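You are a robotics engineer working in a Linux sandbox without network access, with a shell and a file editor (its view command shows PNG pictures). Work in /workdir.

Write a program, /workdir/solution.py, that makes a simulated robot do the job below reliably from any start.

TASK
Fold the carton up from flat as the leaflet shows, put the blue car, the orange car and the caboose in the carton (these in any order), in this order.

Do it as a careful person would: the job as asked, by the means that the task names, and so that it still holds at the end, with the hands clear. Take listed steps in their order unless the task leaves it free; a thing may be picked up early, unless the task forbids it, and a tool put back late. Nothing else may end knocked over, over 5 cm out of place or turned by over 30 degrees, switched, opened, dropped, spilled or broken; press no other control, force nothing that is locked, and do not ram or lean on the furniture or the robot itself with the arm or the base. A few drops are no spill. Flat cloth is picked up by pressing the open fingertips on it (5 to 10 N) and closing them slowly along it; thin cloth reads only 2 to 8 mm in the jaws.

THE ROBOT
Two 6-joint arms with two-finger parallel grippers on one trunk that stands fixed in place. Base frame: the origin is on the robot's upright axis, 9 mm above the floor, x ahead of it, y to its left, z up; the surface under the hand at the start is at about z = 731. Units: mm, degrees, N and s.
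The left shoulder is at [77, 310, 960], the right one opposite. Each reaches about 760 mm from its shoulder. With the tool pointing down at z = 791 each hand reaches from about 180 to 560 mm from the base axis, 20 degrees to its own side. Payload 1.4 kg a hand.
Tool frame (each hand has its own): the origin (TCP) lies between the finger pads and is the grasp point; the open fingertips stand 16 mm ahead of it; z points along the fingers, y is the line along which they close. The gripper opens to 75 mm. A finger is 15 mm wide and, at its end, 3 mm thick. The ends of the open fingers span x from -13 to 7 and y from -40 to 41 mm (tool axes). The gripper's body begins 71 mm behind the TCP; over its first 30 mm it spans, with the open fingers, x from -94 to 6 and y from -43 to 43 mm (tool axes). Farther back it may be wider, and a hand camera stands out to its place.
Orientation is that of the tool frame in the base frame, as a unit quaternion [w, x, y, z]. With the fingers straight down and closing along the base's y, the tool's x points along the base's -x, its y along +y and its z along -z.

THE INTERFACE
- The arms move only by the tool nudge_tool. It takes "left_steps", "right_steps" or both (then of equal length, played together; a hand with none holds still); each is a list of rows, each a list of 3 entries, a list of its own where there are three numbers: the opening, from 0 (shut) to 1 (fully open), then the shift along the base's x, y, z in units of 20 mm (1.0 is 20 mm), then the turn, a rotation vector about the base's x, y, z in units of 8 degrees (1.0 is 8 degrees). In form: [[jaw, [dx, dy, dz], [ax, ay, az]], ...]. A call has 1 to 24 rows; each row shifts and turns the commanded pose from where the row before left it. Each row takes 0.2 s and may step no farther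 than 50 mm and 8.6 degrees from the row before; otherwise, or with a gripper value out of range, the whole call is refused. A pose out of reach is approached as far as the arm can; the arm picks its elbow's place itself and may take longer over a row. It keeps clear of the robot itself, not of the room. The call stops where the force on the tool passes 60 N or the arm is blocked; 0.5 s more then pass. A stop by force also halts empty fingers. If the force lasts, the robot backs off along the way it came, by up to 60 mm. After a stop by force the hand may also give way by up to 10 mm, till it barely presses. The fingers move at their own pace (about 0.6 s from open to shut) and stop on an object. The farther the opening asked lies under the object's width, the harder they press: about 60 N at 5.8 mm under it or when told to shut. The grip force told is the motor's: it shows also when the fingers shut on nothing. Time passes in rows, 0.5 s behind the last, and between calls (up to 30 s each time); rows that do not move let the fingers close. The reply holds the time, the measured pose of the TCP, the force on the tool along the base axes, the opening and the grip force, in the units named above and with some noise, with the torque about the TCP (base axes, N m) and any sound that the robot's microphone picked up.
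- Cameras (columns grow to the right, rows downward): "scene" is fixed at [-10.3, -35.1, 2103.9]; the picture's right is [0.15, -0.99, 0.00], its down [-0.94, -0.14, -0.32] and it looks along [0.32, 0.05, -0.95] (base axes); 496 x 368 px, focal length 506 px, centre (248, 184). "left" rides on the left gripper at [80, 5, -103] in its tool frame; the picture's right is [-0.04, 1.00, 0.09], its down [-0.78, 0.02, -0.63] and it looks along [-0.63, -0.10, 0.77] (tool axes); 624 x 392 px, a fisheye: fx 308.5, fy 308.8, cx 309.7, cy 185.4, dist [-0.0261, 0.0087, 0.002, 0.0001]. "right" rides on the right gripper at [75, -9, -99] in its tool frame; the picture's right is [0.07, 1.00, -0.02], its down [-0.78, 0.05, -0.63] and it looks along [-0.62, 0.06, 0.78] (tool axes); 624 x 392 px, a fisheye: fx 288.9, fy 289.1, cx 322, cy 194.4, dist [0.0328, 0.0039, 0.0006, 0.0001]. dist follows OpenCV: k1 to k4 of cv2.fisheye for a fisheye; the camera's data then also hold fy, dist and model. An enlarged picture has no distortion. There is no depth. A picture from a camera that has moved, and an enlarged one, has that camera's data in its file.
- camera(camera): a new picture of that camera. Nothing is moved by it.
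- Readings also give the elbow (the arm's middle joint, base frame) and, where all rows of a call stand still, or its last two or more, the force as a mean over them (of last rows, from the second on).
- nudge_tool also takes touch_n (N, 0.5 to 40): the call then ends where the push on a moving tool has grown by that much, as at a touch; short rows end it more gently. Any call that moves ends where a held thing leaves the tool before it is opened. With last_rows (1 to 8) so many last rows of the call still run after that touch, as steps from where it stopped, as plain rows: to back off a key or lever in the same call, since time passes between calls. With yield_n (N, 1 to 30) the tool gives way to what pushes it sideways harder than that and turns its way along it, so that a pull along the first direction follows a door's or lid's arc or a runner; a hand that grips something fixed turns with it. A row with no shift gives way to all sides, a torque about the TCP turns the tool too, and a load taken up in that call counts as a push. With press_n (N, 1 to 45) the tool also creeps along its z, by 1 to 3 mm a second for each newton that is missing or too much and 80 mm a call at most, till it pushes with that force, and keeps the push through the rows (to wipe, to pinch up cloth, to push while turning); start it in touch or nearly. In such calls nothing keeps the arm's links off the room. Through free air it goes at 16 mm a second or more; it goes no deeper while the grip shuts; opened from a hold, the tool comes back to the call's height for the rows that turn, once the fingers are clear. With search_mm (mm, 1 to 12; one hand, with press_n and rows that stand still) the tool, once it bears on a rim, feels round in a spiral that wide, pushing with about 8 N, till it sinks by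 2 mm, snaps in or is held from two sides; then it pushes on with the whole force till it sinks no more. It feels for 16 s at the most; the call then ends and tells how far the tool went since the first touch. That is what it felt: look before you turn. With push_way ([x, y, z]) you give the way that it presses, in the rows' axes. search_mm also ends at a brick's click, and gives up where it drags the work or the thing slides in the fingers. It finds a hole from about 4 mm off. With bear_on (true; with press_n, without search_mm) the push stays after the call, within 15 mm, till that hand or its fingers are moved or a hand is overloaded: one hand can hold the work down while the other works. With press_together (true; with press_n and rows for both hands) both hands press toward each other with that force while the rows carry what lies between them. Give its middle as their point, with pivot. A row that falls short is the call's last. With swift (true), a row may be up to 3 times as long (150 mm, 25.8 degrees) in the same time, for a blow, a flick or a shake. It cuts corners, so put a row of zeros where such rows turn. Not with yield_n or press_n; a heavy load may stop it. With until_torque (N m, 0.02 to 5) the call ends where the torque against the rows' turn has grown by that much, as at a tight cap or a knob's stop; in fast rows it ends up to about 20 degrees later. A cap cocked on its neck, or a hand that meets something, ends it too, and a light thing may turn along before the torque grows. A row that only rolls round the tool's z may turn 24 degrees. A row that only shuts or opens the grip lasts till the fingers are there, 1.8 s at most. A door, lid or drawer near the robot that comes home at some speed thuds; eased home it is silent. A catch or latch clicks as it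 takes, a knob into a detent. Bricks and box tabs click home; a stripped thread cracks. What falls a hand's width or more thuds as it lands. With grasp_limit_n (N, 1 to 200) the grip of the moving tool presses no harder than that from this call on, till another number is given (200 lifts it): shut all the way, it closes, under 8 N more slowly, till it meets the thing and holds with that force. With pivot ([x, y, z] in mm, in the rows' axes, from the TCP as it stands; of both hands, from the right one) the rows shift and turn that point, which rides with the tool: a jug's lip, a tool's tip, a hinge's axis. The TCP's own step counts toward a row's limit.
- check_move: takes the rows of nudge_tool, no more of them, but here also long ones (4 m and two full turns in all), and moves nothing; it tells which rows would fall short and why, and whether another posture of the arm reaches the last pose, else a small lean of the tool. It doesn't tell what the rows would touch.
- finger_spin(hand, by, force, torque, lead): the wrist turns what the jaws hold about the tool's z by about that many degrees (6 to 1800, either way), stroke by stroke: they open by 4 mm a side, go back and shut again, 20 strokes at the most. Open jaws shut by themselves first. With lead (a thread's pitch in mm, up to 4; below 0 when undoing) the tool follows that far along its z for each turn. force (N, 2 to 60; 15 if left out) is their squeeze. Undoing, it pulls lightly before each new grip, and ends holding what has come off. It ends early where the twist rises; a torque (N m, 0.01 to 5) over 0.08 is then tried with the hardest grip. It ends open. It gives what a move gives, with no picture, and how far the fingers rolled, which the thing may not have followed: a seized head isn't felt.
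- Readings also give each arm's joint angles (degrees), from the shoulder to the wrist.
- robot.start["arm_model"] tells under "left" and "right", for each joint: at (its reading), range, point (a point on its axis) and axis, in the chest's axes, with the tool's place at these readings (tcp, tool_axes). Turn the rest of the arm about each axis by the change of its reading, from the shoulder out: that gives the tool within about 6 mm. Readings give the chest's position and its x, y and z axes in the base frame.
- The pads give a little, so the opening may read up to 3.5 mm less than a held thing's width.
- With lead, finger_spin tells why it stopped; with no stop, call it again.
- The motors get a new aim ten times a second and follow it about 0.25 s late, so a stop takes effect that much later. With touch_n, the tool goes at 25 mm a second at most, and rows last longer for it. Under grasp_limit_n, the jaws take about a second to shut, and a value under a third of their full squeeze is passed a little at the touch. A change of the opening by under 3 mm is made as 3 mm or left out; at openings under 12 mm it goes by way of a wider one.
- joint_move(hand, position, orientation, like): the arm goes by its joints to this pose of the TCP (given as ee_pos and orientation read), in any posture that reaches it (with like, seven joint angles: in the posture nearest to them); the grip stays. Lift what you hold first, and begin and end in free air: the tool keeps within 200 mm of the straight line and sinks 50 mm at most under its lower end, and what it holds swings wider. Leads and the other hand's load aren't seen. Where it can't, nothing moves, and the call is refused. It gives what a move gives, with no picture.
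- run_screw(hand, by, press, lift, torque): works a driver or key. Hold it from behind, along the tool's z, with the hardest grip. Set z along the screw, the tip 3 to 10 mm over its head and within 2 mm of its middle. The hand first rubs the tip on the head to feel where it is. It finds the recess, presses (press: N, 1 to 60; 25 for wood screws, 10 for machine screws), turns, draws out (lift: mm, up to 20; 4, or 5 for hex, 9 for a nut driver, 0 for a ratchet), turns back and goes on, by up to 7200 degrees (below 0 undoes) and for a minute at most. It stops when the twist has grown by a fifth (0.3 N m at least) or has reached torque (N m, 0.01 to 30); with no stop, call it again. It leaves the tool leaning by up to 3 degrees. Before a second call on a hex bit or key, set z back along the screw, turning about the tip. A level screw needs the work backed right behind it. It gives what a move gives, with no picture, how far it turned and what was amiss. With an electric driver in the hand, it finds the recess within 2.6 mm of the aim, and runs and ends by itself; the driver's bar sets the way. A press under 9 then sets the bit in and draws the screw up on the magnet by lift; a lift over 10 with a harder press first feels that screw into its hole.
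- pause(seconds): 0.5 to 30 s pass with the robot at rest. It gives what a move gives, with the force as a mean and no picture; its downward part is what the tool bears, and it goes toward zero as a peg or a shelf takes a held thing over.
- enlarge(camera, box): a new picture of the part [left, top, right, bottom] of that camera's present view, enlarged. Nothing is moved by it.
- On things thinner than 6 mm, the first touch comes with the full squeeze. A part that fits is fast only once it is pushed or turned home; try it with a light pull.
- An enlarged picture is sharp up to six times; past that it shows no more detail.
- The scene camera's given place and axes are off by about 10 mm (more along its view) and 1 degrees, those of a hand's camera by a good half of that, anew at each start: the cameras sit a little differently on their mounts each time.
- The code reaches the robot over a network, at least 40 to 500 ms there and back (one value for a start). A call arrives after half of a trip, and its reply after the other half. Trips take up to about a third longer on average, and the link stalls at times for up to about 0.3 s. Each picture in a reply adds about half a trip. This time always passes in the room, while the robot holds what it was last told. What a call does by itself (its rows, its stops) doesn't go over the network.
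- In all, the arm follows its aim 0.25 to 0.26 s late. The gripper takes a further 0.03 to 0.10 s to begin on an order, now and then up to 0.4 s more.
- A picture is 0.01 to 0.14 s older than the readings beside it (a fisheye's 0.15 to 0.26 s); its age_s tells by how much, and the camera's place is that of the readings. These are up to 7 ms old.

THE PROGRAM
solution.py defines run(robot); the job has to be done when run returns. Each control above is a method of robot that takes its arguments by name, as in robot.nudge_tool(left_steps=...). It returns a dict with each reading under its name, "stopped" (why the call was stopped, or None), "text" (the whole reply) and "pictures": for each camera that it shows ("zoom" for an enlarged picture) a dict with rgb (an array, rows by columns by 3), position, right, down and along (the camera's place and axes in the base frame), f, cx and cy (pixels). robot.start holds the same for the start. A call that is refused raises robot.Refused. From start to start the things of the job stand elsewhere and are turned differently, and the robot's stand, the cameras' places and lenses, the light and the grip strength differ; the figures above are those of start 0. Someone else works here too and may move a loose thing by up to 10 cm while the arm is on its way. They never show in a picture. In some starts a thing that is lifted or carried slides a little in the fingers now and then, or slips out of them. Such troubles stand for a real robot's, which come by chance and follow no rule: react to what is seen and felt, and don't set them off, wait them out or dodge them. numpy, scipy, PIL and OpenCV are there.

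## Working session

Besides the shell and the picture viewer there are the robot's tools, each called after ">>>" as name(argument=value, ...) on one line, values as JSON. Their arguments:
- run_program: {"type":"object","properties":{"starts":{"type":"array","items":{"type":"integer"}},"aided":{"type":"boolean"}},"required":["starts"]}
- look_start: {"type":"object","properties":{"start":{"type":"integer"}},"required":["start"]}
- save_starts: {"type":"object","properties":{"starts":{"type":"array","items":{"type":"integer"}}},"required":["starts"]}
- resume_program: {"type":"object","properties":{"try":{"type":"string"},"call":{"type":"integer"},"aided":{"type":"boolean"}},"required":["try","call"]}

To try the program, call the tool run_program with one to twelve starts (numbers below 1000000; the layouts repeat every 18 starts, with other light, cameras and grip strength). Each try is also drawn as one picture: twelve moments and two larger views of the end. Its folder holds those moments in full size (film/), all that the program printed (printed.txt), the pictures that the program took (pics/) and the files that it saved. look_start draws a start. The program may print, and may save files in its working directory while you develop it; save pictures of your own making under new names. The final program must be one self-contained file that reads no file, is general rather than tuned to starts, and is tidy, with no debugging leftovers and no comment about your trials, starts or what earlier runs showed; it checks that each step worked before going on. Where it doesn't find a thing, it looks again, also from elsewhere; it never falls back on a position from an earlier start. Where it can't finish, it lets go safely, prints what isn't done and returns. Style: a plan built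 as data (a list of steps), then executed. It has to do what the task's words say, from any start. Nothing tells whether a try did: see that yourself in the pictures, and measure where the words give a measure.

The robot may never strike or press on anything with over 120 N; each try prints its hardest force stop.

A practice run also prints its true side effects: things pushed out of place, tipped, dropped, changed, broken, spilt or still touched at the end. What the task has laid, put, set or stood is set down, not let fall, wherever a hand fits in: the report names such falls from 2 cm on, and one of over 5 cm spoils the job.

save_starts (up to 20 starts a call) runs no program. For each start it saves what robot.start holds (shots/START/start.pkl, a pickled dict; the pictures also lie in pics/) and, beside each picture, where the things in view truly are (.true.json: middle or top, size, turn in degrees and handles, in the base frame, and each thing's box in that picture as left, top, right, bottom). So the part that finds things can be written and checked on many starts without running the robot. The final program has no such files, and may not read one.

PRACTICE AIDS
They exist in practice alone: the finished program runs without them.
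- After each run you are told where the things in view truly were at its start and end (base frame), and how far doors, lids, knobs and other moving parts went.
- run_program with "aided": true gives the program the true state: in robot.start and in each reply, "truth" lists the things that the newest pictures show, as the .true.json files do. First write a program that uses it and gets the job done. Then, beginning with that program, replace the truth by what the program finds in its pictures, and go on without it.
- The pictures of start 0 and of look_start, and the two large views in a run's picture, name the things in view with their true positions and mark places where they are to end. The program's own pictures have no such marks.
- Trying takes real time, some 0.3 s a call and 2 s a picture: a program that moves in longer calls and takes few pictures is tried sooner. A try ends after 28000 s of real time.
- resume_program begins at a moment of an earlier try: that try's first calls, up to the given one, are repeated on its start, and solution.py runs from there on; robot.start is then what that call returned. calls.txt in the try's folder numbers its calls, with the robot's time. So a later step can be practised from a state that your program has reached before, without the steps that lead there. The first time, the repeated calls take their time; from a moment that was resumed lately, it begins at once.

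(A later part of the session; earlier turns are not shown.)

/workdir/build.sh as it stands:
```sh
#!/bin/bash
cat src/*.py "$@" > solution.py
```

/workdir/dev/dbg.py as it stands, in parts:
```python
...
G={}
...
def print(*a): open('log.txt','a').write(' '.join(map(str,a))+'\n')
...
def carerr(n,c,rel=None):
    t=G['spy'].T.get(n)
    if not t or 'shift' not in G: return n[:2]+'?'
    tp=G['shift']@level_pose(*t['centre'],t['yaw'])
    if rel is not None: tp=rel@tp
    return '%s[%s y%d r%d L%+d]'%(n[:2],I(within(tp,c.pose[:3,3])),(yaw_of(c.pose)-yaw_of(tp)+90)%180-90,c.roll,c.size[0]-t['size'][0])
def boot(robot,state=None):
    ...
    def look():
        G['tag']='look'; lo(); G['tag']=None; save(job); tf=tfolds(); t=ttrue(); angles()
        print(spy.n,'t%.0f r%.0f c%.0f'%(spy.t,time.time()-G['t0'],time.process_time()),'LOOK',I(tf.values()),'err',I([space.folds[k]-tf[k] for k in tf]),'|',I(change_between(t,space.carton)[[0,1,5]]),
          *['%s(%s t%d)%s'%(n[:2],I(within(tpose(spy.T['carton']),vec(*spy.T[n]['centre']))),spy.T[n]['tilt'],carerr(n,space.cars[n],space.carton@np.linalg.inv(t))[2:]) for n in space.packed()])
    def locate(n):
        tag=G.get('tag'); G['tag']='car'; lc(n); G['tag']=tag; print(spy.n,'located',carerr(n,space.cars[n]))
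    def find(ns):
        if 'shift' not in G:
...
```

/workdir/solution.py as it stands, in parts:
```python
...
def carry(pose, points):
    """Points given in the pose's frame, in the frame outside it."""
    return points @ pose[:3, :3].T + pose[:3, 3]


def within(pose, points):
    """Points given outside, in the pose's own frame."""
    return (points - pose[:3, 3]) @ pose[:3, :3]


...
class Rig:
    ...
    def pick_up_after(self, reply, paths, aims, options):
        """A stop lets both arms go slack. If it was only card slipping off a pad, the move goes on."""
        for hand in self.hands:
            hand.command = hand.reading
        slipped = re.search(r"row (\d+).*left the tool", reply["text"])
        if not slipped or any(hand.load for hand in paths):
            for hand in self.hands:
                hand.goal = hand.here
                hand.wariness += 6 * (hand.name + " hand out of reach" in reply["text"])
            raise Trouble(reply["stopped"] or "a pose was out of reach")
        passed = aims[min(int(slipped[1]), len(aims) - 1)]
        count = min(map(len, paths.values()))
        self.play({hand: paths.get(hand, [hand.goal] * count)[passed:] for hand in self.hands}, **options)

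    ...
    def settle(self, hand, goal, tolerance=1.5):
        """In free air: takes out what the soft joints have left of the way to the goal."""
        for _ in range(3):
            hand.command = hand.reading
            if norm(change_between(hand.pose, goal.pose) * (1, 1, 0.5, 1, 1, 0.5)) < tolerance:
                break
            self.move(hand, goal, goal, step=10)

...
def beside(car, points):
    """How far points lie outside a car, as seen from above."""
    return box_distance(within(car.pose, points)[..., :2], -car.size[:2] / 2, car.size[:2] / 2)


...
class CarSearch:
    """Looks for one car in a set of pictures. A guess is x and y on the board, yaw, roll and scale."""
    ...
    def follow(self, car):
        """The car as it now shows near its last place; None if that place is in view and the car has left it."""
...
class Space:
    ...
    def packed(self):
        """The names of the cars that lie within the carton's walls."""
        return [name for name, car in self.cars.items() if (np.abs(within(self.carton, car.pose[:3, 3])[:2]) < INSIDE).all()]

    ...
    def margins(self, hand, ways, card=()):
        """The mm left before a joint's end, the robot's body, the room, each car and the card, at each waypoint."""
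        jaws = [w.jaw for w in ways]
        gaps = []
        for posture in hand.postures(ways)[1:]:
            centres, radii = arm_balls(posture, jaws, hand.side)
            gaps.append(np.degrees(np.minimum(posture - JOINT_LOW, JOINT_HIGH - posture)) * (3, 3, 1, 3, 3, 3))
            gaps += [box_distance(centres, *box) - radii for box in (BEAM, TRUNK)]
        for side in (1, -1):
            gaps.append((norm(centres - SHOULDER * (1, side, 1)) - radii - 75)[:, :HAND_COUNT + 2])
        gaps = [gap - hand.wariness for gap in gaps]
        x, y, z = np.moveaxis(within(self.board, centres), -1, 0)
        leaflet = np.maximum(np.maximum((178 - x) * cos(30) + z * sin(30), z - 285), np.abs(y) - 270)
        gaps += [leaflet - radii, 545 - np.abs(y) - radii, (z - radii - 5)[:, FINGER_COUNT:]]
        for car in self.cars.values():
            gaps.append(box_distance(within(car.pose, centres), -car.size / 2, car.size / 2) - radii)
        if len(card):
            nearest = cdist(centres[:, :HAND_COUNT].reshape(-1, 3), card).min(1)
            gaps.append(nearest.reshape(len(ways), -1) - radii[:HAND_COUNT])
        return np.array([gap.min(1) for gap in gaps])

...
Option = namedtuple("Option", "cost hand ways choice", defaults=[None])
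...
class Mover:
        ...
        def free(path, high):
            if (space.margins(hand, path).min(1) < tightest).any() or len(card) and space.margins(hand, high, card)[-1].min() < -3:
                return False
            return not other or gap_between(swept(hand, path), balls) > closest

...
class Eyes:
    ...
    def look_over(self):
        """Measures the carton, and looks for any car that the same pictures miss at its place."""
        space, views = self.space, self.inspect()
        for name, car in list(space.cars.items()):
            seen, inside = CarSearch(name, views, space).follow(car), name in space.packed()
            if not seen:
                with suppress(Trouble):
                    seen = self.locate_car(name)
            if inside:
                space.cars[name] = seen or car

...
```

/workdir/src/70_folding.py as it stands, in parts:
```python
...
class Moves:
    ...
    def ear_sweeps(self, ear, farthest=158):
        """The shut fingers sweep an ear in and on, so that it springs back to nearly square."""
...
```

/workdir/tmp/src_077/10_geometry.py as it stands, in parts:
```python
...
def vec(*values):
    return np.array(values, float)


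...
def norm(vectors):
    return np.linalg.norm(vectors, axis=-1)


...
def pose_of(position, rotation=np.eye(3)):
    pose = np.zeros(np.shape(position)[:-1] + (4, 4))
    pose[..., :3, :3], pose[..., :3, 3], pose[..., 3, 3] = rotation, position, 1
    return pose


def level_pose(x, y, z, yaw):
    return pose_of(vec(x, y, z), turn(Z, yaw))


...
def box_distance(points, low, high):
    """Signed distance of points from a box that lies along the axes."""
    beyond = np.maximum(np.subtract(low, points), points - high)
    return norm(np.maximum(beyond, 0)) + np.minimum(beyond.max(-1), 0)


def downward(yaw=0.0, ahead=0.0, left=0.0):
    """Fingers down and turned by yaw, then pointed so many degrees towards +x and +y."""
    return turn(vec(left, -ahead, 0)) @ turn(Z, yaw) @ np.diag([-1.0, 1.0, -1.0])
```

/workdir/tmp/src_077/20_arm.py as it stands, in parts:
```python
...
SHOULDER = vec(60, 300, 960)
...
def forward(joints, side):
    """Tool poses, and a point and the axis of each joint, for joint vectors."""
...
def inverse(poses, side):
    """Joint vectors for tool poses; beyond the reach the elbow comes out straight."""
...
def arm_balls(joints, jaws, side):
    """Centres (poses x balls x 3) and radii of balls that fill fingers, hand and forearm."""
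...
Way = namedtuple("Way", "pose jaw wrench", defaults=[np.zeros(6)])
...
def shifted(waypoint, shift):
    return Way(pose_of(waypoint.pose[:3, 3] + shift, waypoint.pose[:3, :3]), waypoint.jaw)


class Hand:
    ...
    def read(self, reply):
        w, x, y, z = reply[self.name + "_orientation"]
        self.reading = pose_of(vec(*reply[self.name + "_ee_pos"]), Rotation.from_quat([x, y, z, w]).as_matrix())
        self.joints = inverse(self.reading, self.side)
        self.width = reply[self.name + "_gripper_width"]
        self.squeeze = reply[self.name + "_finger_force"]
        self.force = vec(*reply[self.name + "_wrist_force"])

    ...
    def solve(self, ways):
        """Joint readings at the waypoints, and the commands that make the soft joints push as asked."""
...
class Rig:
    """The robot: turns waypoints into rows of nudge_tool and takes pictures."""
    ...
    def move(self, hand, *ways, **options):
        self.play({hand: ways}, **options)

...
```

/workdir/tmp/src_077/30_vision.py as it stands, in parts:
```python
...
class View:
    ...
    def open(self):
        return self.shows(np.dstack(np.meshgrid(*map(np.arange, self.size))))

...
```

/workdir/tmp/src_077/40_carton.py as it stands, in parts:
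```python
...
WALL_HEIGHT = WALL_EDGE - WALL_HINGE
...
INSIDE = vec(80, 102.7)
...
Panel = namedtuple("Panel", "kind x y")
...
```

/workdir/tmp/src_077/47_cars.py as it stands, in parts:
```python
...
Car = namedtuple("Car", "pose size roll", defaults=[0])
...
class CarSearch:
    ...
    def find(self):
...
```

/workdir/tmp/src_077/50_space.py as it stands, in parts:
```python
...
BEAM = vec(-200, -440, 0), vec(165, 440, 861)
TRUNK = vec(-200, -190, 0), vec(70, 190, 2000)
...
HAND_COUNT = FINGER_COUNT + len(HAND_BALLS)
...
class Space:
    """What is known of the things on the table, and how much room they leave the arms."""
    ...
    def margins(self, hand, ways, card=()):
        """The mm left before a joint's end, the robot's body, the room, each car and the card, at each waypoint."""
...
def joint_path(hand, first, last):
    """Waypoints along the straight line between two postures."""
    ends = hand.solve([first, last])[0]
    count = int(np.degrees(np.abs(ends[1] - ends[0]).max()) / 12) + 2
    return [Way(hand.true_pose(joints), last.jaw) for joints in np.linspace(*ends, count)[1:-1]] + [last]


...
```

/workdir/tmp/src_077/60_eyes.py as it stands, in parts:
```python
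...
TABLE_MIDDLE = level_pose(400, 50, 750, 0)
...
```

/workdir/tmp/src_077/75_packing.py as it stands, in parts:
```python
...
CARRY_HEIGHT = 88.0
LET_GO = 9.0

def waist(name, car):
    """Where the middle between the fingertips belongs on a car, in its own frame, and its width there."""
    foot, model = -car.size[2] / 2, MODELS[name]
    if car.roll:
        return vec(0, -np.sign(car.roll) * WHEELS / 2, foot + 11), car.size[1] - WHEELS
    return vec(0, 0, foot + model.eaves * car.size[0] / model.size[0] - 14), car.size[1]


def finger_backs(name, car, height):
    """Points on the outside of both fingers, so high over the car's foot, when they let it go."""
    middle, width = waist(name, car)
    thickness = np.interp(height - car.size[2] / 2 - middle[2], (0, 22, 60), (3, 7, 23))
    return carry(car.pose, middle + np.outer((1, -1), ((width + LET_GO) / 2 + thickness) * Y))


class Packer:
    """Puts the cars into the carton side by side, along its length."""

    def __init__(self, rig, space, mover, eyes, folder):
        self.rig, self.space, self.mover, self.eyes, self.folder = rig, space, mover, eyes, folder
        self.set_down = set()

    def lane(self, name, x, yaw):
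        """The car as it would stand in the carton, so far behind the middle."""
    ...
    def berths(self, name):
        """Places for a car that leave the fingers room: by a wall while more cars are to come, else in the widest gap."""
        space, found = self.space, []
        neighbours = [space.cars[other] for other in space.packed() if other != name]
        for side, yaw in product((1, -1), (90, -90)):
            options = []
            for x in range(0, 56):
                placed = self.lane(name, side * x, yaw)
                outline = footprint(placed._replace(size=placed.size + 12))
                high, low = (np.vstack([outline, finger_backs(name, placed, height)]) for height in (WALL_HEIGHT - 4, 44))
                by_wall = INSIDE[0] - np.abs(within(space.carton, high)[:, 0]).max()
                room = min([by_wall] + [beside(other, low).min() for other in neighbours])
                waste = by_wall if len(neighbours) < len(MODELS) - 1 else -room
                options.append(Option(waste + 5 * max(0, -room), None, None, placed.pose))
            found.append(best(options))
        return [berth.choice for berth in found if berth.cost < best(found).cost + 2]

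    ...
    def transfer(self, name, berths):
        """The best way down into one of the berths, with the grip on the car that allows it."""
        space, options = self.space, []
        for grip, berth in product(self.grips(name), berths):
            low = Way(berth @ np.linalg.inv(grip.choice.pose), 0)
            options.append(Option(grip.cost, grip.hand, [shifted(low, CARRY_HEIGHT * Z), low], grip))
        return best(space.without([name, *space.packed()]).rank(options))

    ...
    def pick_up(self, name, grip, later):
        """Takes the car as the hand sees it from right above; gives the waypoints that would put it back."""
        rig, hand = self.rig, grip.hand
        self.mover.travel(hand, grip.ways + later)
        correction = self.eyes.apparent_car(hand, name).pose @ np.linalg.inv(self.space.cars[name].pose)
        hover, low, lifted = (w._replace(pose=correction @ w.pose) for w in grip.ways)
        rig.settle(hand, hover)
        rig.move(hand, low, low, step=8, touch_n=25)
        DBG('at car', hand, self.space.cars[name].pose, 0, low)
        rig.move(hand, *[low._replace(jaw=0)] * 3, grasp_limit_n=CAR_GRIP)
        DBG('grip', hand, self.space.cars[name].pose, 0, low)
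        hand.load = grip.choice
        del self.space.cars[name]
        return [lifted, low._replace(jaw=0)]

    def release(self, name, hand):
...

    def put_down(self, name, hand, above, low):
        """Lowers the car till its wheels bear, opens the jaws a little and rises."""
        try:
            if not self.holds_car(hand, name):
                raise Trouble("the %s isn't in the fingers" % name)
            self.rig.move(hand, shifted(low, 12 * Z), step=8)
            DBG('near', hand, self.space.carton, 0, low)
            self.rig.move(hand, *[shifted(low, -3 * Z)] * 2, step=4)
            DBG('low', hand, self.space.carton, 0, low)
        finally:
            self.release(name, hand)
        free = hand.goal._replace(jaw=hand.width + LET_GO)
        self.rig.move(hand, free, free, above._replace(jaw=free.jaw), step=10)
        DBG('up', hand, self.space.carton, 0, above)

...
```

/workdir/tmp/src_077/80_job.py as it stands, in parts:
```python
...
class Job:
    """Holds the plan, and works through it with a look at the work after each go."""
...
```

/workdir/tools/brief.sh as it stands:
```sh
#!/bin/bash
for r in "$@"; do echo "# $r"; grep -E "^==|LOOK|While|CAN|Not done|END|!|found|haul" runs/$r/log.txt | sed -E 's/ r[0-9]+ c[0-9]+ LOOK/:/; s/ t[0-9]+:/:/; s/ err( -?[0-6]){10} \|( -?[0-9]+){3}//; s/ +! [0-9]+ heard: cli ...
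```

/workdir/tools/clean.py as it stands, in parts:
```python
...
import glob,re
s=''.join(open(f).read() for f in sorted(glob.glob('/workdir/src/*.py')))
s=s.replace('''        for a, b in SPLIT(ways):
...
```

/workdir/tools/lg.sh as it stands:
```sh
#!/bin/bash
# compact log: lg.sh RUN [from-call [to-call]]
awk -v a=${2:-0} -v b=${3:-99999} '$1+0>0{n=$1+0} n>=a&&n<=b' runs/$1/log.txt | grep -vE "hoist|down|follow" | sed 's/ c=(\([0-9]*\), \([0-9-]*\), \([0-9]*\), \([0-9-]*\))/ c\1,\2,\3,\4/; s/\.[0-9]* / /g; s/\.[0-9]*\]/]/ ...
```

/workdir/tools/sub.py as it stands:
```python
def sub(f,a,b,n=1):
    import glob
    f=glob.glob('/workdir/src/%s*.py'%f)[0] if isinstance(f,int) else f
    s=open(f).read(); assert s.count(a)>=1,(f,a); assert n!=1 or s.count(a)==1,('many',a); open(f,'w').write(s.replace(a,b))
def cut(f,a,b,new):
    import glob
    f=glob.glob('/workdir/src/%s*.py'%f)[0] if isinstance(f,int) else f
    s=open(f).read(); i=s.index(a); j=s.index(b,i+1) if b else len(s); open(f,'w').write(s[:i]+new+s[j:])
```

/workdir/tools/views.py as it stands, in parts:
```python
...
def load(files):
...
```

```bash
cd /workdir && tools/lg.sh 077_start19 326 360 | head -20; grep -n "follow bl" runs/077_start19/log.txt | head -5
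cat > tmp/q.py <<'E'
import pickle,sys,numpy as np,glob,cv2
ims=[pickle.load(open('runs/077_start19/view_%03d.pkl'%n,'rb'))['pic']['rgb'] for n in (331,333)]
cv2.imwrite('tmp/o.png',np.hstack(ims)[...,::-1])
E
ls runs/077_start19/view_3[2-5]*; python3 tmp/q.py
```

```text
333 t708 r886 c145 LOOK 70 72 81 80 80 80 40 25 37 27 err 0 0 0 0 0 0 1 3 -2 -1 | 0 0 1
== inner 0 -1 10 sb0
337 hover l sh0 [-0 0 0] [ 0 -0 0]
341 hold l [ 2 6 -1] w6 g3 F [ 2 -1 18] H-3 fw=88 rfe=84 c407,115,757,-78
345 hover r sh0 [-0 2 0] [ 0 -0 0]
348 under r [ 8 -2 0] w15 g0 F [-4 -4 5] H17 fw=87 rfe=85 row=47 rwt=28
349 w8 r [ 6 -14 -14] w44 g0 F [ 0 -7 -4] H13 rbe=95 rfe=90 row=90 rwt=26 c411,121,759,-75
354 hover l sh0 [-3 -0 -2] [ 0 -0 -0]
357 hold l [-8 -1 -6] w9 g12 F [ 1 1 24] H-2 bw=87 fw=74 lbe=78 rbe=86 rfe=80 row=51 c388,178,757,-77
358 w8 r [ 1 13 17] w38 g0 F [ -7 -10 29] H23 bw=88 lbe=79 low=22 rbe=88 rfe=92 riw=-4 row=67 rwt=94
While trying to roll the side walls over till their tabs click: something props the inner wall up
94:371 follow bl[98 -17 6 y-15 r0 L+0] -0.30 of 69 1 6 0
177:587 follow bl[1 3 1 y0 r90 L+0] 1.02 of 144 -2 0 0
runs/077_start19/view_331.pkl
runs/077_start19/view_333.pkl
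runs/077_start19/view_337.pkl
runs/077_start19/view_345.pkl
runs/077_start19/view_354.pkl
```

View /workdir/tmp/o.png

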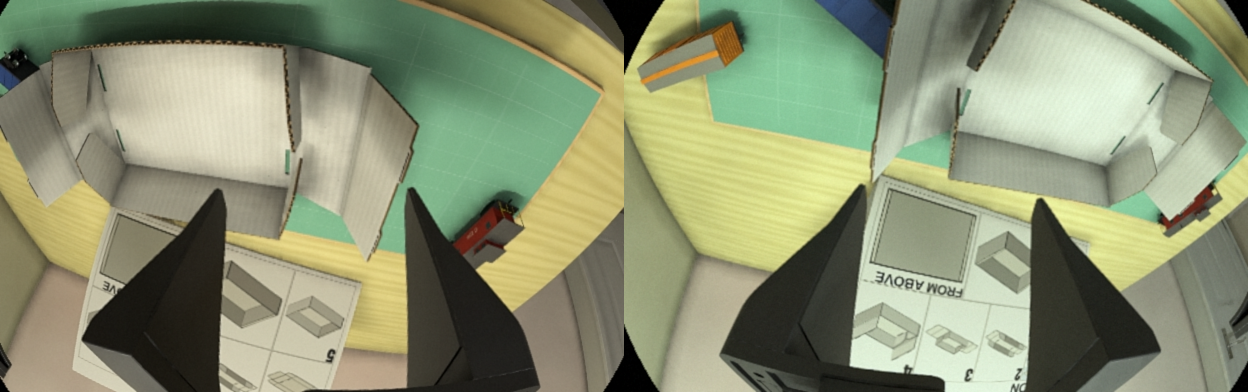

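```bash
cd /workdir && cat > dev/t8.py <<'E'
import pickle
def run(robot):
    rig=Rig(robot); space=Space(TABLE_MIDDLE,level_pose(400,0,700,0)); out=[]; rnd=np.random.default_rng(1)
    for hand in rig.hands:
        hand.errors=0*hand.errors
        other=rig.other(hand); other.errors=0*other.errors
        rig.move(other,Way(pose_of(vec(290,other.side*480,950),downward()),75))
        for jaw in (75,0):
            home=Way(pose_of(vec(400,hand.side*250,900),downward()),jaw); rig.move(hand,home,home,home,home,home)
            n=0
            while n<300:
                p=vec(rnd.uniform(130,330),hand.side*rnd.uniform(-50,480),rnd.uniform(750,930)); R=downward(rnd.uniform(-120,120),rnd.uniform(-40,40),rnd.uniform(-40,40))
                goal=Way(pose_of(p,R),jaw); pre=shifted(goal,vec(60,0,10))
                m=space.margins(hand,[pre,goal])
                if m[0].min()<10 or not -12<m[[1,2,6,7],1].min()<25 or m[[1,2,6,7],0].min()<25: continue
                n+=1
                ways=joint_path(hand,hand.here,pre)+[goal]
                rows=rig.rows({hand:ways},np.inf,np.inf)[0][hand]
                t=robot.check_move(**{hand.name+'_steps':rows})['text']
                out.append((hand.side,jaw,goal.pose,len(rows),t[t.find('fall short'):] if 'fall short' in t else ''))
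    pickle.dump(out,open('probe.pkl','wb')); print(len(out),sum(bool(o[-1]) for o in out))
E
./build.sh dev/t8.py
```

```text
(no output)
```

>>> run_program(starts=[22], aided=true)

```text
start 22: the program crashed; ended at 3 s after 1 calls; force stops 0; side effects: none; picture: runs/080_start22/film.png
truly, at the start (base frame, mm): carton middle [268.0, 178.0, 746.0], turned -59.0 degrees; blue car middle [423.0, -67.0, 769.0], turned -108.0 degrees; carton inside top [272.0, 180.0, 747.0], turned -59.0 degrees; orange car middle [395.0, -191.0, 770.0], turned -169.0 degrees; caboose middle [208.0, 483.0, 770.0], turned -151.0 degrees; carton right front ear middle [247.0, -3.0, 746.0], turned to 0.0 degrees (shut 90.0, open 0.0); carton back wall middle [364.0, 235.0, 746.0], turned to 0.0 degrees (shut 90.0, open 0.0); stock box kit board middle [266.0, 177.0, 740.0], turned -59.0 degrees; carton right wall top middle [358.0, 27.0, 746.0], turned to 0.0 degrees (shut 90.0, open 0.0); carton left back ear middle [289.0, 359.0, 746.0], turned to 0.0 degrees (shut 90.0, open 0.0); carton right inner wall middle [375.0, -1.0, 746.0], turned to 0.0 degrees (shut 90.0, open 0.0); carton right outer wall middle [341.0, 56.0, 746.0], turned to 0.0 degrees (shut 90.0, open 0.0); carton left outer wall middle [195.0, 299.0, 746.0], turned to 0.0 degrees (shut 90.0, open 0.0); carton left wall top middle [178.0, 328.0, 746.0], turned to -0.0 degrees (shut 90.0, open 0.0); carton left inner wall middle [161.0, 357.0, 746.0], turned to -0.0 degrees (shut 90.0, open 0.0); carton front wall middle [172.0, 120.0, 746.0], turned to 0.0 degrees (shut 90.0, open 0.0)
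truly, at the end (base frame, mm): carton middle [268.0, 178.0, 746.0], turned -59.0 degrees; blue car middle [423.0, -67.0, 769.0], turned -108.0 degrees; carton inside top [272.0, 180.0, 747.0], turned -59.0 degrees; orange car middle [395.0, -191.0, 770.0], turned -169.0 degrees; caboose middle [208.0, 483.0, 770.0], turned -151.0 degrees; carton back wall middle [364.0, 235.0, 746.0], turned to 0.0 degrees (shut 90.0, open 0.0); stock box kit board middle [266.0, 177.0, 740.0], turned -59.0 degrees; carton left back ear middle [289.0, 359.0, 746.0], turned to 0.0 degrees (shut 90.0, open 0.0); carton left outer wall middle [195.0, 299.0, 746.0], turned to 0.0 degrees (shut 90.0, open 0.0); carton left wall top middle [178.0, 328.0, 746.0], turned to -0.0 degrees (shut 90.0, open 0.0); carton left inner wall middle [161.0, 357.0, 746.0], turned to -0.0 degrees (shut 90.0, open 0.0); carton front wall middle [172.0, 120.0, 746.0], turned to 0.0 degrees (shut 90.0, open 0.0); carton right back ear middle [437.0, 111.0, 746.0], turned to 0.1 degrees (shut 90.0, open 0.0); carton right outer wall middle [341.0, 56.0, 746.0], turned to 0.0 degrees (shut 90.0, open 0.0); stock box leaflet middle [591.0, 262.0, 868.0], turned -65.0 degrees; carton right wall top middle [358.0, 27.0, 746.0], turned to 0.0 degrees (shut 90.0, open 0.0)
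truly, parts that move: carton right front ear turns from 90 (shut) to 0 (open) degrees: 0 at the start, 0 to 0 on the way, 0 at the end; carton back wall turns from 90 (shut) to 0 (open) degrees: 0 at the start, 0 to 0 on the way, 0 at the end; carton right wall top turns from 90 (shut) to 0 (open) degrees: 0 at the start, 0 to 0 on the way, 0 at the end; carton left back ear turns from 90 (shut) to 0 (open) degrees: 0 at the start, 0 to 0 on the way, 0 at the end; carton right inner wall turns from 90 (shut) to 0 (open) degrees: 0 at the start, 0 to 0 on the way, 0 at the end; carton right outer wall turns from 90 (shut) to 0 (open) degrees: 0 at the start, 0 to 0 on the way, 0 at the end; carton left outer wall turns from 90 (shut) to 0 (open) degrees: 0 at the start, 0 to 0 on the way, 0 at the end; carton left wall top turns from 90 (shut) to 0 (open) degrees: -0 at the start, -0 to -0 on the way, -0 at the end
Traceback (most recent call last):
  File "solution.py", line 2348, in run
    rig.move(other,Way(pose_of(vec(290,other.side*480,950),downward()),75))
    ~~~~~~~~^^^^^^^^^^^^^^^^^^^^^^^^^^^^^^^^^^^^^^^^^^^^^^^^^^^^^^^^^^^^^^^
  File "solution.py", line 356, in move
    self.play({hand: ways}, **options)
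    ~~~~~~~~~^^^^^^^^^^^^^^^^^^^^^^^^^
  File "solution.py", line 337, in play
    return self.pick_up_after(reply, paths, aims[first:], dict(options, step=step, swing=swing))
           ~~~~~~~~~~~~~~~~~~^^^^^^^^^^^^^^^^^^^^^^^^^^^^^^^^^^^^^^^^^^^^^^^^^^^^^^^^^^^^^^^^^^^
  File "solution.py", line 350, in pick_up_after
    raise Trouble(reply["stopped"] or "a pose was out of reach")
<run_path>.Trouble: stopped in row 12 (right hand): the arm was blocked (forearm on something outside); the commanded pose is now the measured one
```

```bash
cd /workdir && sed -i 's/other.side\*480/other.side*380/' dev/t8.py && ./build.sh dev/t8.py
```

```text
(no output)
```

>>> run_program(starts=[0], aided=true)

```text
start 0: the program ran to its end; ended at 102 s after 1206 calls; force stops 0; side effects: none; picture: runs/081_start0/film.png
truly, at the start (base frame, mm): carton middle [407.0, 32.0, 741.0], turned -93.0 degrees; blue car middle [557.0, -308.0, 764.0], turned -135.0 degrees; carton inside top [411.0, 32.0, 743.0], turned -93.0 degrees; orange car middle [407.0, -367.0, 762.0], turned 41.0 degrees; caboose middle [376.0, 389.0, 768.0], turned -83.0 degrees; carton right front ear middle [288.0, -106.0, 741.0], turned to -0.0 degrees (shut 90.0, open 0.0); carton right wall top middle [397.0, -143.0, 741.0], turned to 0.0 degrees (shut 90.0, open 0.0); carton right inner wall middle [395.0, -177.0, 741.0], turned to 0.0 degrees (shut 90.0, open 0.0); carton right outer wall middle [399.0, -109.0, 741.0], turned to 0.0 degrees (shut 90.0, open 0.0); carton front wall middle [295.0, 38.0, 741.0], turned to -0.0 degrees (shut 90.0, open 0.0); carton left inner wall middle [419.0, 240.0, 741.0], turned to 0.0 degrees (shut 90.0, open 0.0); carton right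 back ear middle [509.0, -119.0, 741.0], turned to -0.0 degrees (shut 90.0, open 0.0); stock box kit board middle [403.0, 30.0, 735.0], turned -82.0 degrees; carton left front ear middle [305.0, 183.0, 741.0], turned to -0.0 degrees (shut 90.0, open 0.0); carton left wall top middle [417.0, 207.0, 741.0], turned to -0.0 degrees (shut 90.0, open 0.0); carton left outer wall middle [415.0, 173.0, 741.0], turned to 0.0 degrees (shut 90.0, open 0.0)
truly, at the end (base frame, mm): carton middle [407.0, 32.0, 741.0], turned -93.0 degrees; blue car middle [557.0, -308.0, 764.0], turned -135.0 degrees; carton inside top [411.0, 32.0, 743.0], turned -93.0 degrees; orange car middle [407.0, -367.0, 762.0], turned 41.0 degrees; caboose middle [376.0, 389.0, 768.0], turned -83.0 degrees; carton right inner wall middle [395.0, -177.0, 741.0], turned to 0.0 degrees (shut 90.0, open 0.0); carton right wall top middle [397.0, -143.0, 741.0], turned to 0.0 degrees (shut 90.0, open 0.0); carton right outer wall middle [399.0, -109.0, 741.0], turned to 0.0 degrees (shut 90.0, open 0.0); caboose fourth wheelset middle [382.0, 336.0, 746.0], turned to -0.0 degrees (shut 0.0, open 360.0); carton right back ear middle [509.0, -119.0, 741.0], turned to -0.0 degrees (shut 90.0, open 0.0); carton right front ear middle [288.0, -106.0, 741.0], turned to -0.0 degrees (shut 90.0, open 0.0); carton left inner wall middle [419.0, 240.0, 741.0], turned to 0.0 degrees (shut 90.0, open 0.0); carton left front ear middle [305.0, 183.0, 741.0], turned to -0.0 degrees (shut 90.0, open 0.0); carton left wall top middle [417.0, 207.0, 741.0], turned to -0.0 degrees (shut 90.0, open 0.0); carton left outer wall middle [415.0, 173.0, 741.0], turned to 0.0 degrees (shut 90.0, open 0.0); stock box kit board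 middle [403.0, 30.0, 735.0], turned -82.0 degrees
truly, parts that move: carton right front ear turns from 90 (shut) to 0 (open) degrees: -0 at the start, -0 to -0 on the way, -0 at the end; carton right wall top turns from 90 (shut) to 0 (open) degrees: 0 at the start, 0 to 0 on the way, 0 at the end; carton right inner wall turns from 90 (shut) to 0 (open) degrees: 0 at the start, 0 to 0 on the way, 0 at the end; carton right outer wall turns from 90 (shut) to 0 (open) degrees: 0 at the start, 0 to 0 on the way, 0 at the end; carton front wall turns from 90 (shut) to 0 (open) degrees: -0 at the start, -0 to -0 on the way, -0 at the end; carton left inner wall turns from 90 (shut) to 0 (open) degrees: 0 at the start, 0 to 0 on the way, 0 at the end; carton right back ear turns from 90 (shut) to 0 (open) degrees: -0 at the start, -0 to -0 on the way, -0 at the end; carton left front ear turns from 90 (shut) to 0 (open) degrees: -0 at the start, -0 to -0 on the way, -0 at the end
1200 126
```

```bash
cd /workdir && cat > tmp/q.py <<'E'
import pickle,sys,numpy as np,glob,re
exec(''.join(open(f).read() for f in sorted(glob.glob('src/*.py'))))
np.set_printoptions(suppress=True,precision=0,linewidth=200)
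out=pickle.load(open('runs/081_start0/probe.pkl','rb'))
print(Counter(re.sub(r'[\d., ]+',' ',o[-1])[:70] for o in out))
rows=[]
for side,jaw,pose,n,t in out:
    j=inverse(pose,side); c,r=arm_balls(j[None],[jaw],side); c=c[0]
    gb,gt,gs=box_distance(c,*BEAM)-r,box_distance(c,*TRUNK)-r,(norm(c-SHOULDER*(1,side,1))-r-75)[:HAND_COUNT+2]
    rows.append((bool(t),gb.min(),gt.min(),gs.min(),gb.argmin(),gs.argmin(),*c[gb.argmin()],*c[gs.argmin()],jaw))
rows=np.array(rows); m=rows[:,1:4].min(1)
for a in range(-15,25,5): s=(m>=a)&(m<a+5); print(a,s.sum(),rows[s,0].sum(),'beam',(s&(rows[:,1]==m)).sum(),rows[s&(rows[:,1]==m),0].sum())
print(rows[(rows[:,0]>0)&(m>0)][:25,1:])
E
python3 tmp/q.py; tools/lg.sh 077_start22 355 400 | cut -c1-150
```

```text
Counter({'': 1074, "fall short: row (row : the arm would meet the robot's body; short by m": 126})
-15 43 28.0 beam 31 24.0
-10 108 62.0 beam 87 59.0
-5 136 29.0 beam 98 28.0
0 144 6.0 beam 87 4.0
5 193 1.0 beam 121 1.0
10 196 0.0 beam 100 0.0
15 196 0.0 beam 94 0.0
20 184 0.0 beam 98 0.0
[[   1.    4.  171.   21.   24.  190.  -29.  823.  236.  111.  897.   75.]
 [  13.   40.    1.    9.   24.  125.  321.  879.  119.  299. 1036.   75.]
 [   1.  192.  112.    8.   24.  180.  421.  781.  251.  357.  905.   75.]
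 [   8.   59.   59.    8.   24.  185.  394.  870.  203.  328. 1010.   75.]
 [   1.   46.  109.    7.   24.  180.  -92.  790.  155. -127.  908.   75.]
 [  29.   14.    3.    0.   24.  138. -256.  895.   74. -246. 1040.   75.]
 [   3.   16.  169.    8.   28.  182.  -50.  814.  240.  -70.  998.   75.]]
362 t755 r869 c248 LOOK 73 57 -1 -3 82 78 0 0 0 0 err 0 0 0 1 0 0 0 2 -2 0 | 1 0 0
== ear -1 1 24 sb1
366 hover r sh0 [ 1 -3 1] [-0 0 -0 ]
369 hold r [ -5 -4 -10] w0 g26 F [ 0 0 32] H1 
 ! 370 CHECK 6 l left hand would fall short: row 5, 6 (row 5: the arm would meet the robot's body; short by 30 mm and 0 degre
 ! 371 CHECK 10 l left hand would fall short: row 9, 10 (row 9: the arm would meet the robot's body; short by 30 mm and 0 deg
 ! 378 CHECK 11 l left hand would fall short: row 10, 11 (row 10: the arm would meet the robot's body; short by 30 mm and 0 d
 ! 384 CHECK 7 l left hand would fall short: row 5, 6, 7 (row 5: the arm would meet the robot's body; short by 23 mm and 0 de
 ! 385 CHECK 12 l left hand would fall short: row 10, 11, 12 (row 10: the arm would meet the robot's body; short by 22 mm and
 ! 392 CHECK 11 l left hand would fall short: row 9, 10, 11 (row 9: the arm would meet the robot's body; short by 24 mm and 0
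 ! 398 CHECK 7 l left hand would fall short: row 6, 7 (row 6: the arm would meet the robot's body; short by 31 mm and 0 degre
 ! 399 CHECK 10 l left hand would fall short: row 9, 10 (row 9: the arm would meet the robot's body; short by 30 mm and 0 deg
 ! 406 CHECK 10 l left hand would fall short: row 9, 10 (row 9: the arm would meet the robot's body; short by 30 mm and 0 deg
 ! 412 CHECK 7 l left hand would fall short: row 6, 7 (row 6: the arm would meet the robot's body; short by 30 mm and 0 degre
 ! 413 CHECK 11 l left hand would fall short: row 10, 11 (row 10: the arm would meet the robot's body; short by 30 mm and 0 d
 ! 420 CHECK 11 l left hand would fall short: row 10, 11 (row 10: the arm would meet the robot's body; short by 30 mm and 0 d
While trying to fold the four ears in: no free way for the left hand
```

```bash
cd /workdir && cat tmp/a.py | head -30; cat > tools/ld.py <<'E'
# offline job from a saved state:  exec(open('tools/ld.py').read()); job=load('runs/X/state_N.pkl')
import pickle,sys,numpy as np,glob,re
exec(''.join(open(f).read() for f in sorted(glob.glob('/workdir/src/*.py'))))
np.set_printoptions(suppress=True,precision=0,linewidth=200)
def load(f):
    s=pickle.load(open(f,'rb')); st=pickle.load(open('/workdir/shots/0/start.pkl','rb'))
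    class R:
        start=st; Refused=KeyError
        def camera(self,camera): return st
    job=Job(R()); space=job.space
    space.carton,space.board=s['carton'],s['board']; space.folds={Panel(*k):v for k,v in s['folds'].items()}; space.cars={k:Car(*v) for k,v in s['cars'].items()}
    for h,v in zip(job.rig.hands,s['hands']): h.errors,h.command,h.jaw=v; h.reading=h.command; h.joints=inverse(h.reading,h.side); h.goal=h.here
    job.saved=s
    return job
E
cat > tmp/q.py <<'E'
exec(open('tools/ld.py').read())
job=load('runs/077_start22/state_362.pkl'); job.rig.left.wariness=6
work,hold=job.folder.moves.ear_sweeps(Panel('ear',-1,1)); h=work.hand
print(h.name,h.errors)
for w in work.ways[:3]:
    j=h.solve([w])[1][0]; c,r=arm_balls(j[None],[0],1); c=c[0]
    print(forward(j,1)[0][:3,3],np.degrees(j),(box_distance(c,*BEAM)-r).min(),(box_distance(c,*BEAM)-r).argmin(),(norm(c-SHOULDER)-r-75)[:29].min())
print(c[18:])
E
python3 tmp/q.py
```

```text
exec(open('tools/dry.py').read())
_print=print
def print(*a,**k): LOG.append(' '.join(map(str,a))[-40:])
box='box' in sys.argv
for a in [a for a in sys.argv[1:] if a!='box']:
    s,*d=map(int,a.split(',')); job=dry(s,'runs/058_start8/state_438.pkl' if box else None); space=job.space; t=time.time(); LOG.clear()
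    if box: job.folder.clicked=set(INNERS)
    if d: space.carton=space.board@level_pose(d[0],d[1],0,d[2])
    c=space.carton; job.execute(); job.finish()
    _print(a,c[:2,3].round(),round(yaw_of(c)),len(space.cars),'|'.join(LOG),[round(within(space.carton,c.pose[:3,3])[0]) for c in space.cars.values()],'%.0fs'%(time.time()-t),flush=True)
left [-0.  0. -0.  0.  0. -2.  9. -4. -8. -0. -0. -0. -1.  2. -1.  0. -0. -0.  1.]
[190. 170. 824.] [ -25.   11.  136.   55.    6. -103.] 15.19565396212306 0 75.36893891359193
[189. 171. 779.] [ -25.   20.  140.   43.    6. -103.] 13.665112710927275 18 93.74098519777871
[208. 180. 780.] [ -22.   22.  136.   45.    5. -100.] 32.63729424307772 18 106.41066631611176
[[ 222.  195.  860.]
 [ 261.  187.  843.]
 [ 232.  250.  859.]
 [ 272.  242.  842.]
 [ 261.  216.  885.]
 [ 280.  213.  931.]
 [ 237.   87.  887.]
 [ 242.  119.  883.]
 [ 246.  152.  879.]
 [ 343.  188.  916.]
 [ 307.  202. 1001.]
 [ 280.  213. 1042.]
 [ 252.  224. 1082.]
 [ 225.  235. 1123.]
 [ 197.  246. 1164.]
 [ 170.  257. 1205.]]
```

```bash
cd /workdir && sed -i 's/grep -E "^==|LOOK|While|CAN|Not done|END|!|found|haul" runs\/$r\/log.txt |/grep -E "^==|LOOK|While|CAN|Not done|END|!|found|haul" runs\/$r\/log.txt | grep -v CHECK |/' tools/brief.sh && tools/brief.sh 077_start22
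```

```text
# 077_start22
65 found ca bl or
== wall 1 0 48 83: 0 16 0 0 0 0 0 0 0 0 err -1 0 8 1 1 0 -1 -1 3 3 |
== wall 1 0 18 110: 0 25 0 0 0 0 0 0 0 0 err -1 1 8 0 1 0 -1 0 1 2 |
== wall 1 0 13 132: 0 73 0 -3 0 -3 0 0 0 0 err 0 1 8 0 1 1 -1 -1 2 3 |
== wall -1 0 inf haul l(305, 224, 748, -65) 149: 0 73 0 -3 0 -3 0 0 0 0 err -1 1 -14 1 2 0 0 -1 2 0 |
178: 16 73 0 -3 0 -3
== wall -1 0 56 TROUBLE no free way for the right hand 203: 16 73 0 -3 0 -3
== wall -1 0 inf sb1 237: 16 73 0 -3 0 -3
haul l(387, 92, 748, -67) 255: 16 73 0 -3 0 -3
277: 24 72 0 -3 0 -3
== wall -1 0 8 sb1 302: 73 72 -1 -3 -1 -3
e13 == ear -1 1 22 TROUBLE the carton isn't where it was 339: 73 72 -1 -3 82 -3
e21 == ear -1 1 24 sb1 TROUBLE no free way for the left hand 435: 73 57 -1 -3 82 78
== ear 1 1 inf haul l(320, 72, 746, -72) 452: 73 57 -1 -3 82 78
476: 73 57 -1 82 82 78
== ear -1 1 inf sb2 haul l(361, 74, 747, -77) 493: 73 74 -1 82 82 78
TROUBLE no free way for the left hand 576: 73 74 -1 82 82 78
== ear -1 1 48 sb3 haul r(389, 92, 747, -67) 595: 73 73 -1 82 82 78
620: 61 73 79 82 82 78
== outer 647: 73 73 79 82 82 78 0 30 38
== outer 0 -1 67 haul r(327, 126, 747, -87) 668: 73 72 78 82 82 78 0 23 38
694: 73 72 77 82 82 78 34 23 38 44
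== inner 0 -1 15 TROUBLE something props the inner wall up 730: 73 74 78 81 82 79 45 23 32 59
== inner 0 -1 32 sb1 CAN'T dev stop
Not done: roll the side walls over till their tabs click (2 of 2 left)
Not done: put the cars in the carton (3 of 3 left)
END 734 1353.7
```

```bash
cd /workdir && cp -r src tmp/src_081 && cat > tmp/e.py <<'E'
exec(open('tools/sub.py').read())
sub(75,'LET_GO = 9.0','LET_GO = 7.0')
cut(75,'def finger_backs','class Packer','''def finger_backs(name, car, height, opening):
    """Points on the outside of both fingers, so high over the car's foot, when they are open by so much more than its width."""
    middle, width = waist(name, car)
    thickness = np.interp(height - car.size[2] / 2 - middle[2], (0, 22, 60), (3, 7, 23))
    return carry(car.pose, middle + np.outer((1, -1), ((width + opening) / 2 + thickness) * Y))


''')
sub(75,'''                high, low = (np.vstack([outline, finger_backs(name, placed, height)]) for height in (WALL_HEIGHT - 4, 44))
                by_wall = INSIDE[0] - np.abs(within(space.carton, high)[:, 0]).max()
                room = min([by_wall] + [beside(other, low).min() for other in neighbours])
''','''                high, low = (np.vstack([outline, finger_backs(name, placed, *at)]) for at in ((WALL_HEIGHT - 4, 0), (44, LET_GO)))
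                by_wall = INSIDE[0] - np.abs(within(space.carton, high)[:, 0]).max()
                room = min([by_wall] + [beside(other, outline if other.roll else low).min() for other in neighbours])
''')
sub(75,'''            options.append(Option(grip.cost, grip.hand, [shifted(low, CARRY_HEIGHT * Z), low], grip))
''','''            off_wall = -np.clip(within(space.carton, berth[:3, 3])[0] / 8, -6, 6) * space.carton[:3, 0]
            options.append(Option(grip.cost, grip.hand, [shifted(low, rise * Z + off_wall) for rise in (CARRY_HEIGHT, 22)] + [low], grip))
''')
sub(75,'''        rig.move(hand, low, low, step=8, touch_n=25)
''','''        rig.move(hand, low, low, step=8, touch_n=25)
        rig.settle(hand, low)
''')
sub(75,'''        return [lifted, low._replace(jaw=0)]
''','''        return [lifted, *(shifted(low, rise * Z)._replace(jaw=0) for rise in (22, 0))]
''')
sub(75,'def put_down(self, name, hand, above, low):','def put_down(self, name, hand, above, near, low):')
sub(75,'self.rig.move(hand, shifted(low, 12 * Z), step=8)','self.rig.move(hand, near, shifted(low, 10 * Z), step=8)')
sub(75,'self.rig.move(hand, free, free, above._replace(jaw=free.jaw), step=10)','self.rig.move(hand, free, free, shifted(free, 30 * Z), above._replace(jaw=free.jaw), step=10)')
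sub(50,'gaps.append(box_distance(within(car.pose, centres), -car.size / 2, car.size / 2) - radii)','gaps.append((box_distance(within(car.pose, centres), -car.size / 2, car.size / 2) - radii) / 2)')
sub(50,'''the room, each car and the card, at each waypoint."""''','''the room, each car (halved) and the card, at each waypoint."""''')
sub(50,'hand.wariness += 6','hand.wariness += 8')
sub(60,'''            seen, inside = CarSearch(name, views, space).follow(car), name in space.packed()
''','''            seen, inside = CarSearch(name, views, space).follow(car), name in space.packed()
''')
sub(60,'''            if inside:
                space.cars[name] = seen or car''','''            if seen or inside:
                space.cars[name] = seen or car''')
E
python3 tmp/e.py; cat tools/sub.py; grep -n -A6 "^def sprung_back\|^def crease_torque\|^def is_rolled" src/40_carton.py; sed -n '/^def finger_backs/,/^class Packer/p' src/75_packing.py | tail -5
python3 - <<'E'
s=open('/workdir/dev/dbg.py').read()
s=s.replace("for n in space.packed()])\n","for n in space.packed()])\n        for n,c in space.cars.items():\n            if n not in space.packed() and n in spy.T and norm((c.pose[:3,3]-carry(G['shift'],vec(*spy.T[n]['centre'])))[:2])>14: print('! off',carerr(n,c).replace('[','(').replace(']',')'))\n")
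open('/workdir/dev/dbg.py','w').write(s)
E
./build.sh dev/dbg.py dev/t1.py; python3 -c "compile(open('/workdir/solution.py').read(),'s','exec')"
```

```text
def sub(f,a,b,n=1):
    import glob
    f=glob.glob('/workdir/src/%s*.py'%f)[0] if isinstance(f,int) else f
    s=open(f).read(); assert s.count(a)>=1,(f,a); assert n!=1 or s.count(a)==1,('many',a); open(f,'w').write(s.replace(a,b))
def cut(f,a,b,new):
    import glob
    f=glob.glob('/workdir/src/%s*.py'%f)[0] if isinstance(f,int) else f
    s=open(f).read(); i=s.index(a); j=s.index(b,i+1) if b else len(s); open(f,'w').write(s[:i]+new+s[j:])
117:def is_rolled(inner, folds):
118-    return folds[inner] > ROLLED and folds[side_flap(inner)[0]] > 70
119-
120-
121-def facing(panel):
122-    """The carton's frame turned so that x leads from this wall towards the middle."""
123-    return level_pose(0, 0, 0, np.degrees(np.arctan2(-panel.y, -panel.x)))
--
126:def sprung_back(angle):
127-    """Where a crease comes to rest after it was bent this far."""
128-    return max(0.0, 0.53 * angle - 2.5)
129-
130-
131:def crease_torque(angle, rest, length):
132-    """N mm that bend a crease of this length from its rest to the angle."""
133-    return 0.021 * length * (angle - max(rest, sprung_back(angle)))
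134-
135-
    thickness = np.interp(height - car.size[2] / 2 - middle[2], (0, 22, 60), (3, 7, 23))
    return carry(car.pose, middle + np.outer((1, -1), ((width + opening) / 2 + thickness) * Y))


class Packer:
```

```bash
cd /workdir && export OMP_NUM_THREADS=1 && (timeout 560 python3 tmp/a.py box 17 3 7 12 > tmp/o1.txt 2>&1 & timeout 560 python3 tmp/a.py 4 2 1 > tmp/o2.txt 2>&1; wait); cut -c1-600 tmp/o1.txt tmp/o2.txt
```

```text
17 [388. 150.] 14 3 i0+ 0|i0- 0|bl 36|MOVED 376 107 0|ca 0|or 5 [-52, 50, 0] 15s
3 [477. 129.] 25 3 i0+ 0|i0- 4|or inf|MOVED 428 115 0|ca 0|bl 8 [-49, 50, 0] 5s
7 [374. 164.] 5 3 i0+ 0|i0- 0|bl 8|ca 2|or 8 [-52, 50, 0] 4s
12 [446.  56.] 21 3 i0+ 0|i0- 0|bl 8|ca 2|or 8 [-52, 50, -1] 4s
4 [268. 178.] 31 3 w+0 47|w+0 47|w+0 5|ack wall: no free way for the right hand|w+0 8|w-0 56|w-0 56|w-0 56|e-- 14|e++ 19|e+- 20|e-+ inf|r ears in: the hands have no room for it|e-+ inf|MOVED 348 39 6|o0+ 2|o0- 50|de walls: no free way for the right hand|o0- 50|MOVED 353 89 6|i0+ 10|i0+ 0|i0- 0|i0- 0|bl 5|or 0|ca 0 [52, -53, 0] 200s
2 [350. 186.] 19 3 w-0 13|w-0 13|w-0 13|w+0 20|w+0 20|w+0 8|e-- 14|e++ 14|e+- 20|e-+ inf|MOVED 370 211 6|o0+ 5|o0- 66|MOVED 361 187 -18|i0- 5|i0- 0|i0+ 13|i0+ 0|bl 8|ca 0|or 8 [52, -50, 2] 100s
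1 [413. 116.] 13 3 w-0 10|w-0 10|w-0 10|w+0 16|w+0 16|w+0 10|e-+ 14|e++ 14|e-- 15|e+- 20|o0+ 0|o0- 10|i0+ 0|i0+ 0|i0- 10|i0- 1|bl 9|ca 0|or 8 [-52, 50, -1] 92s
```

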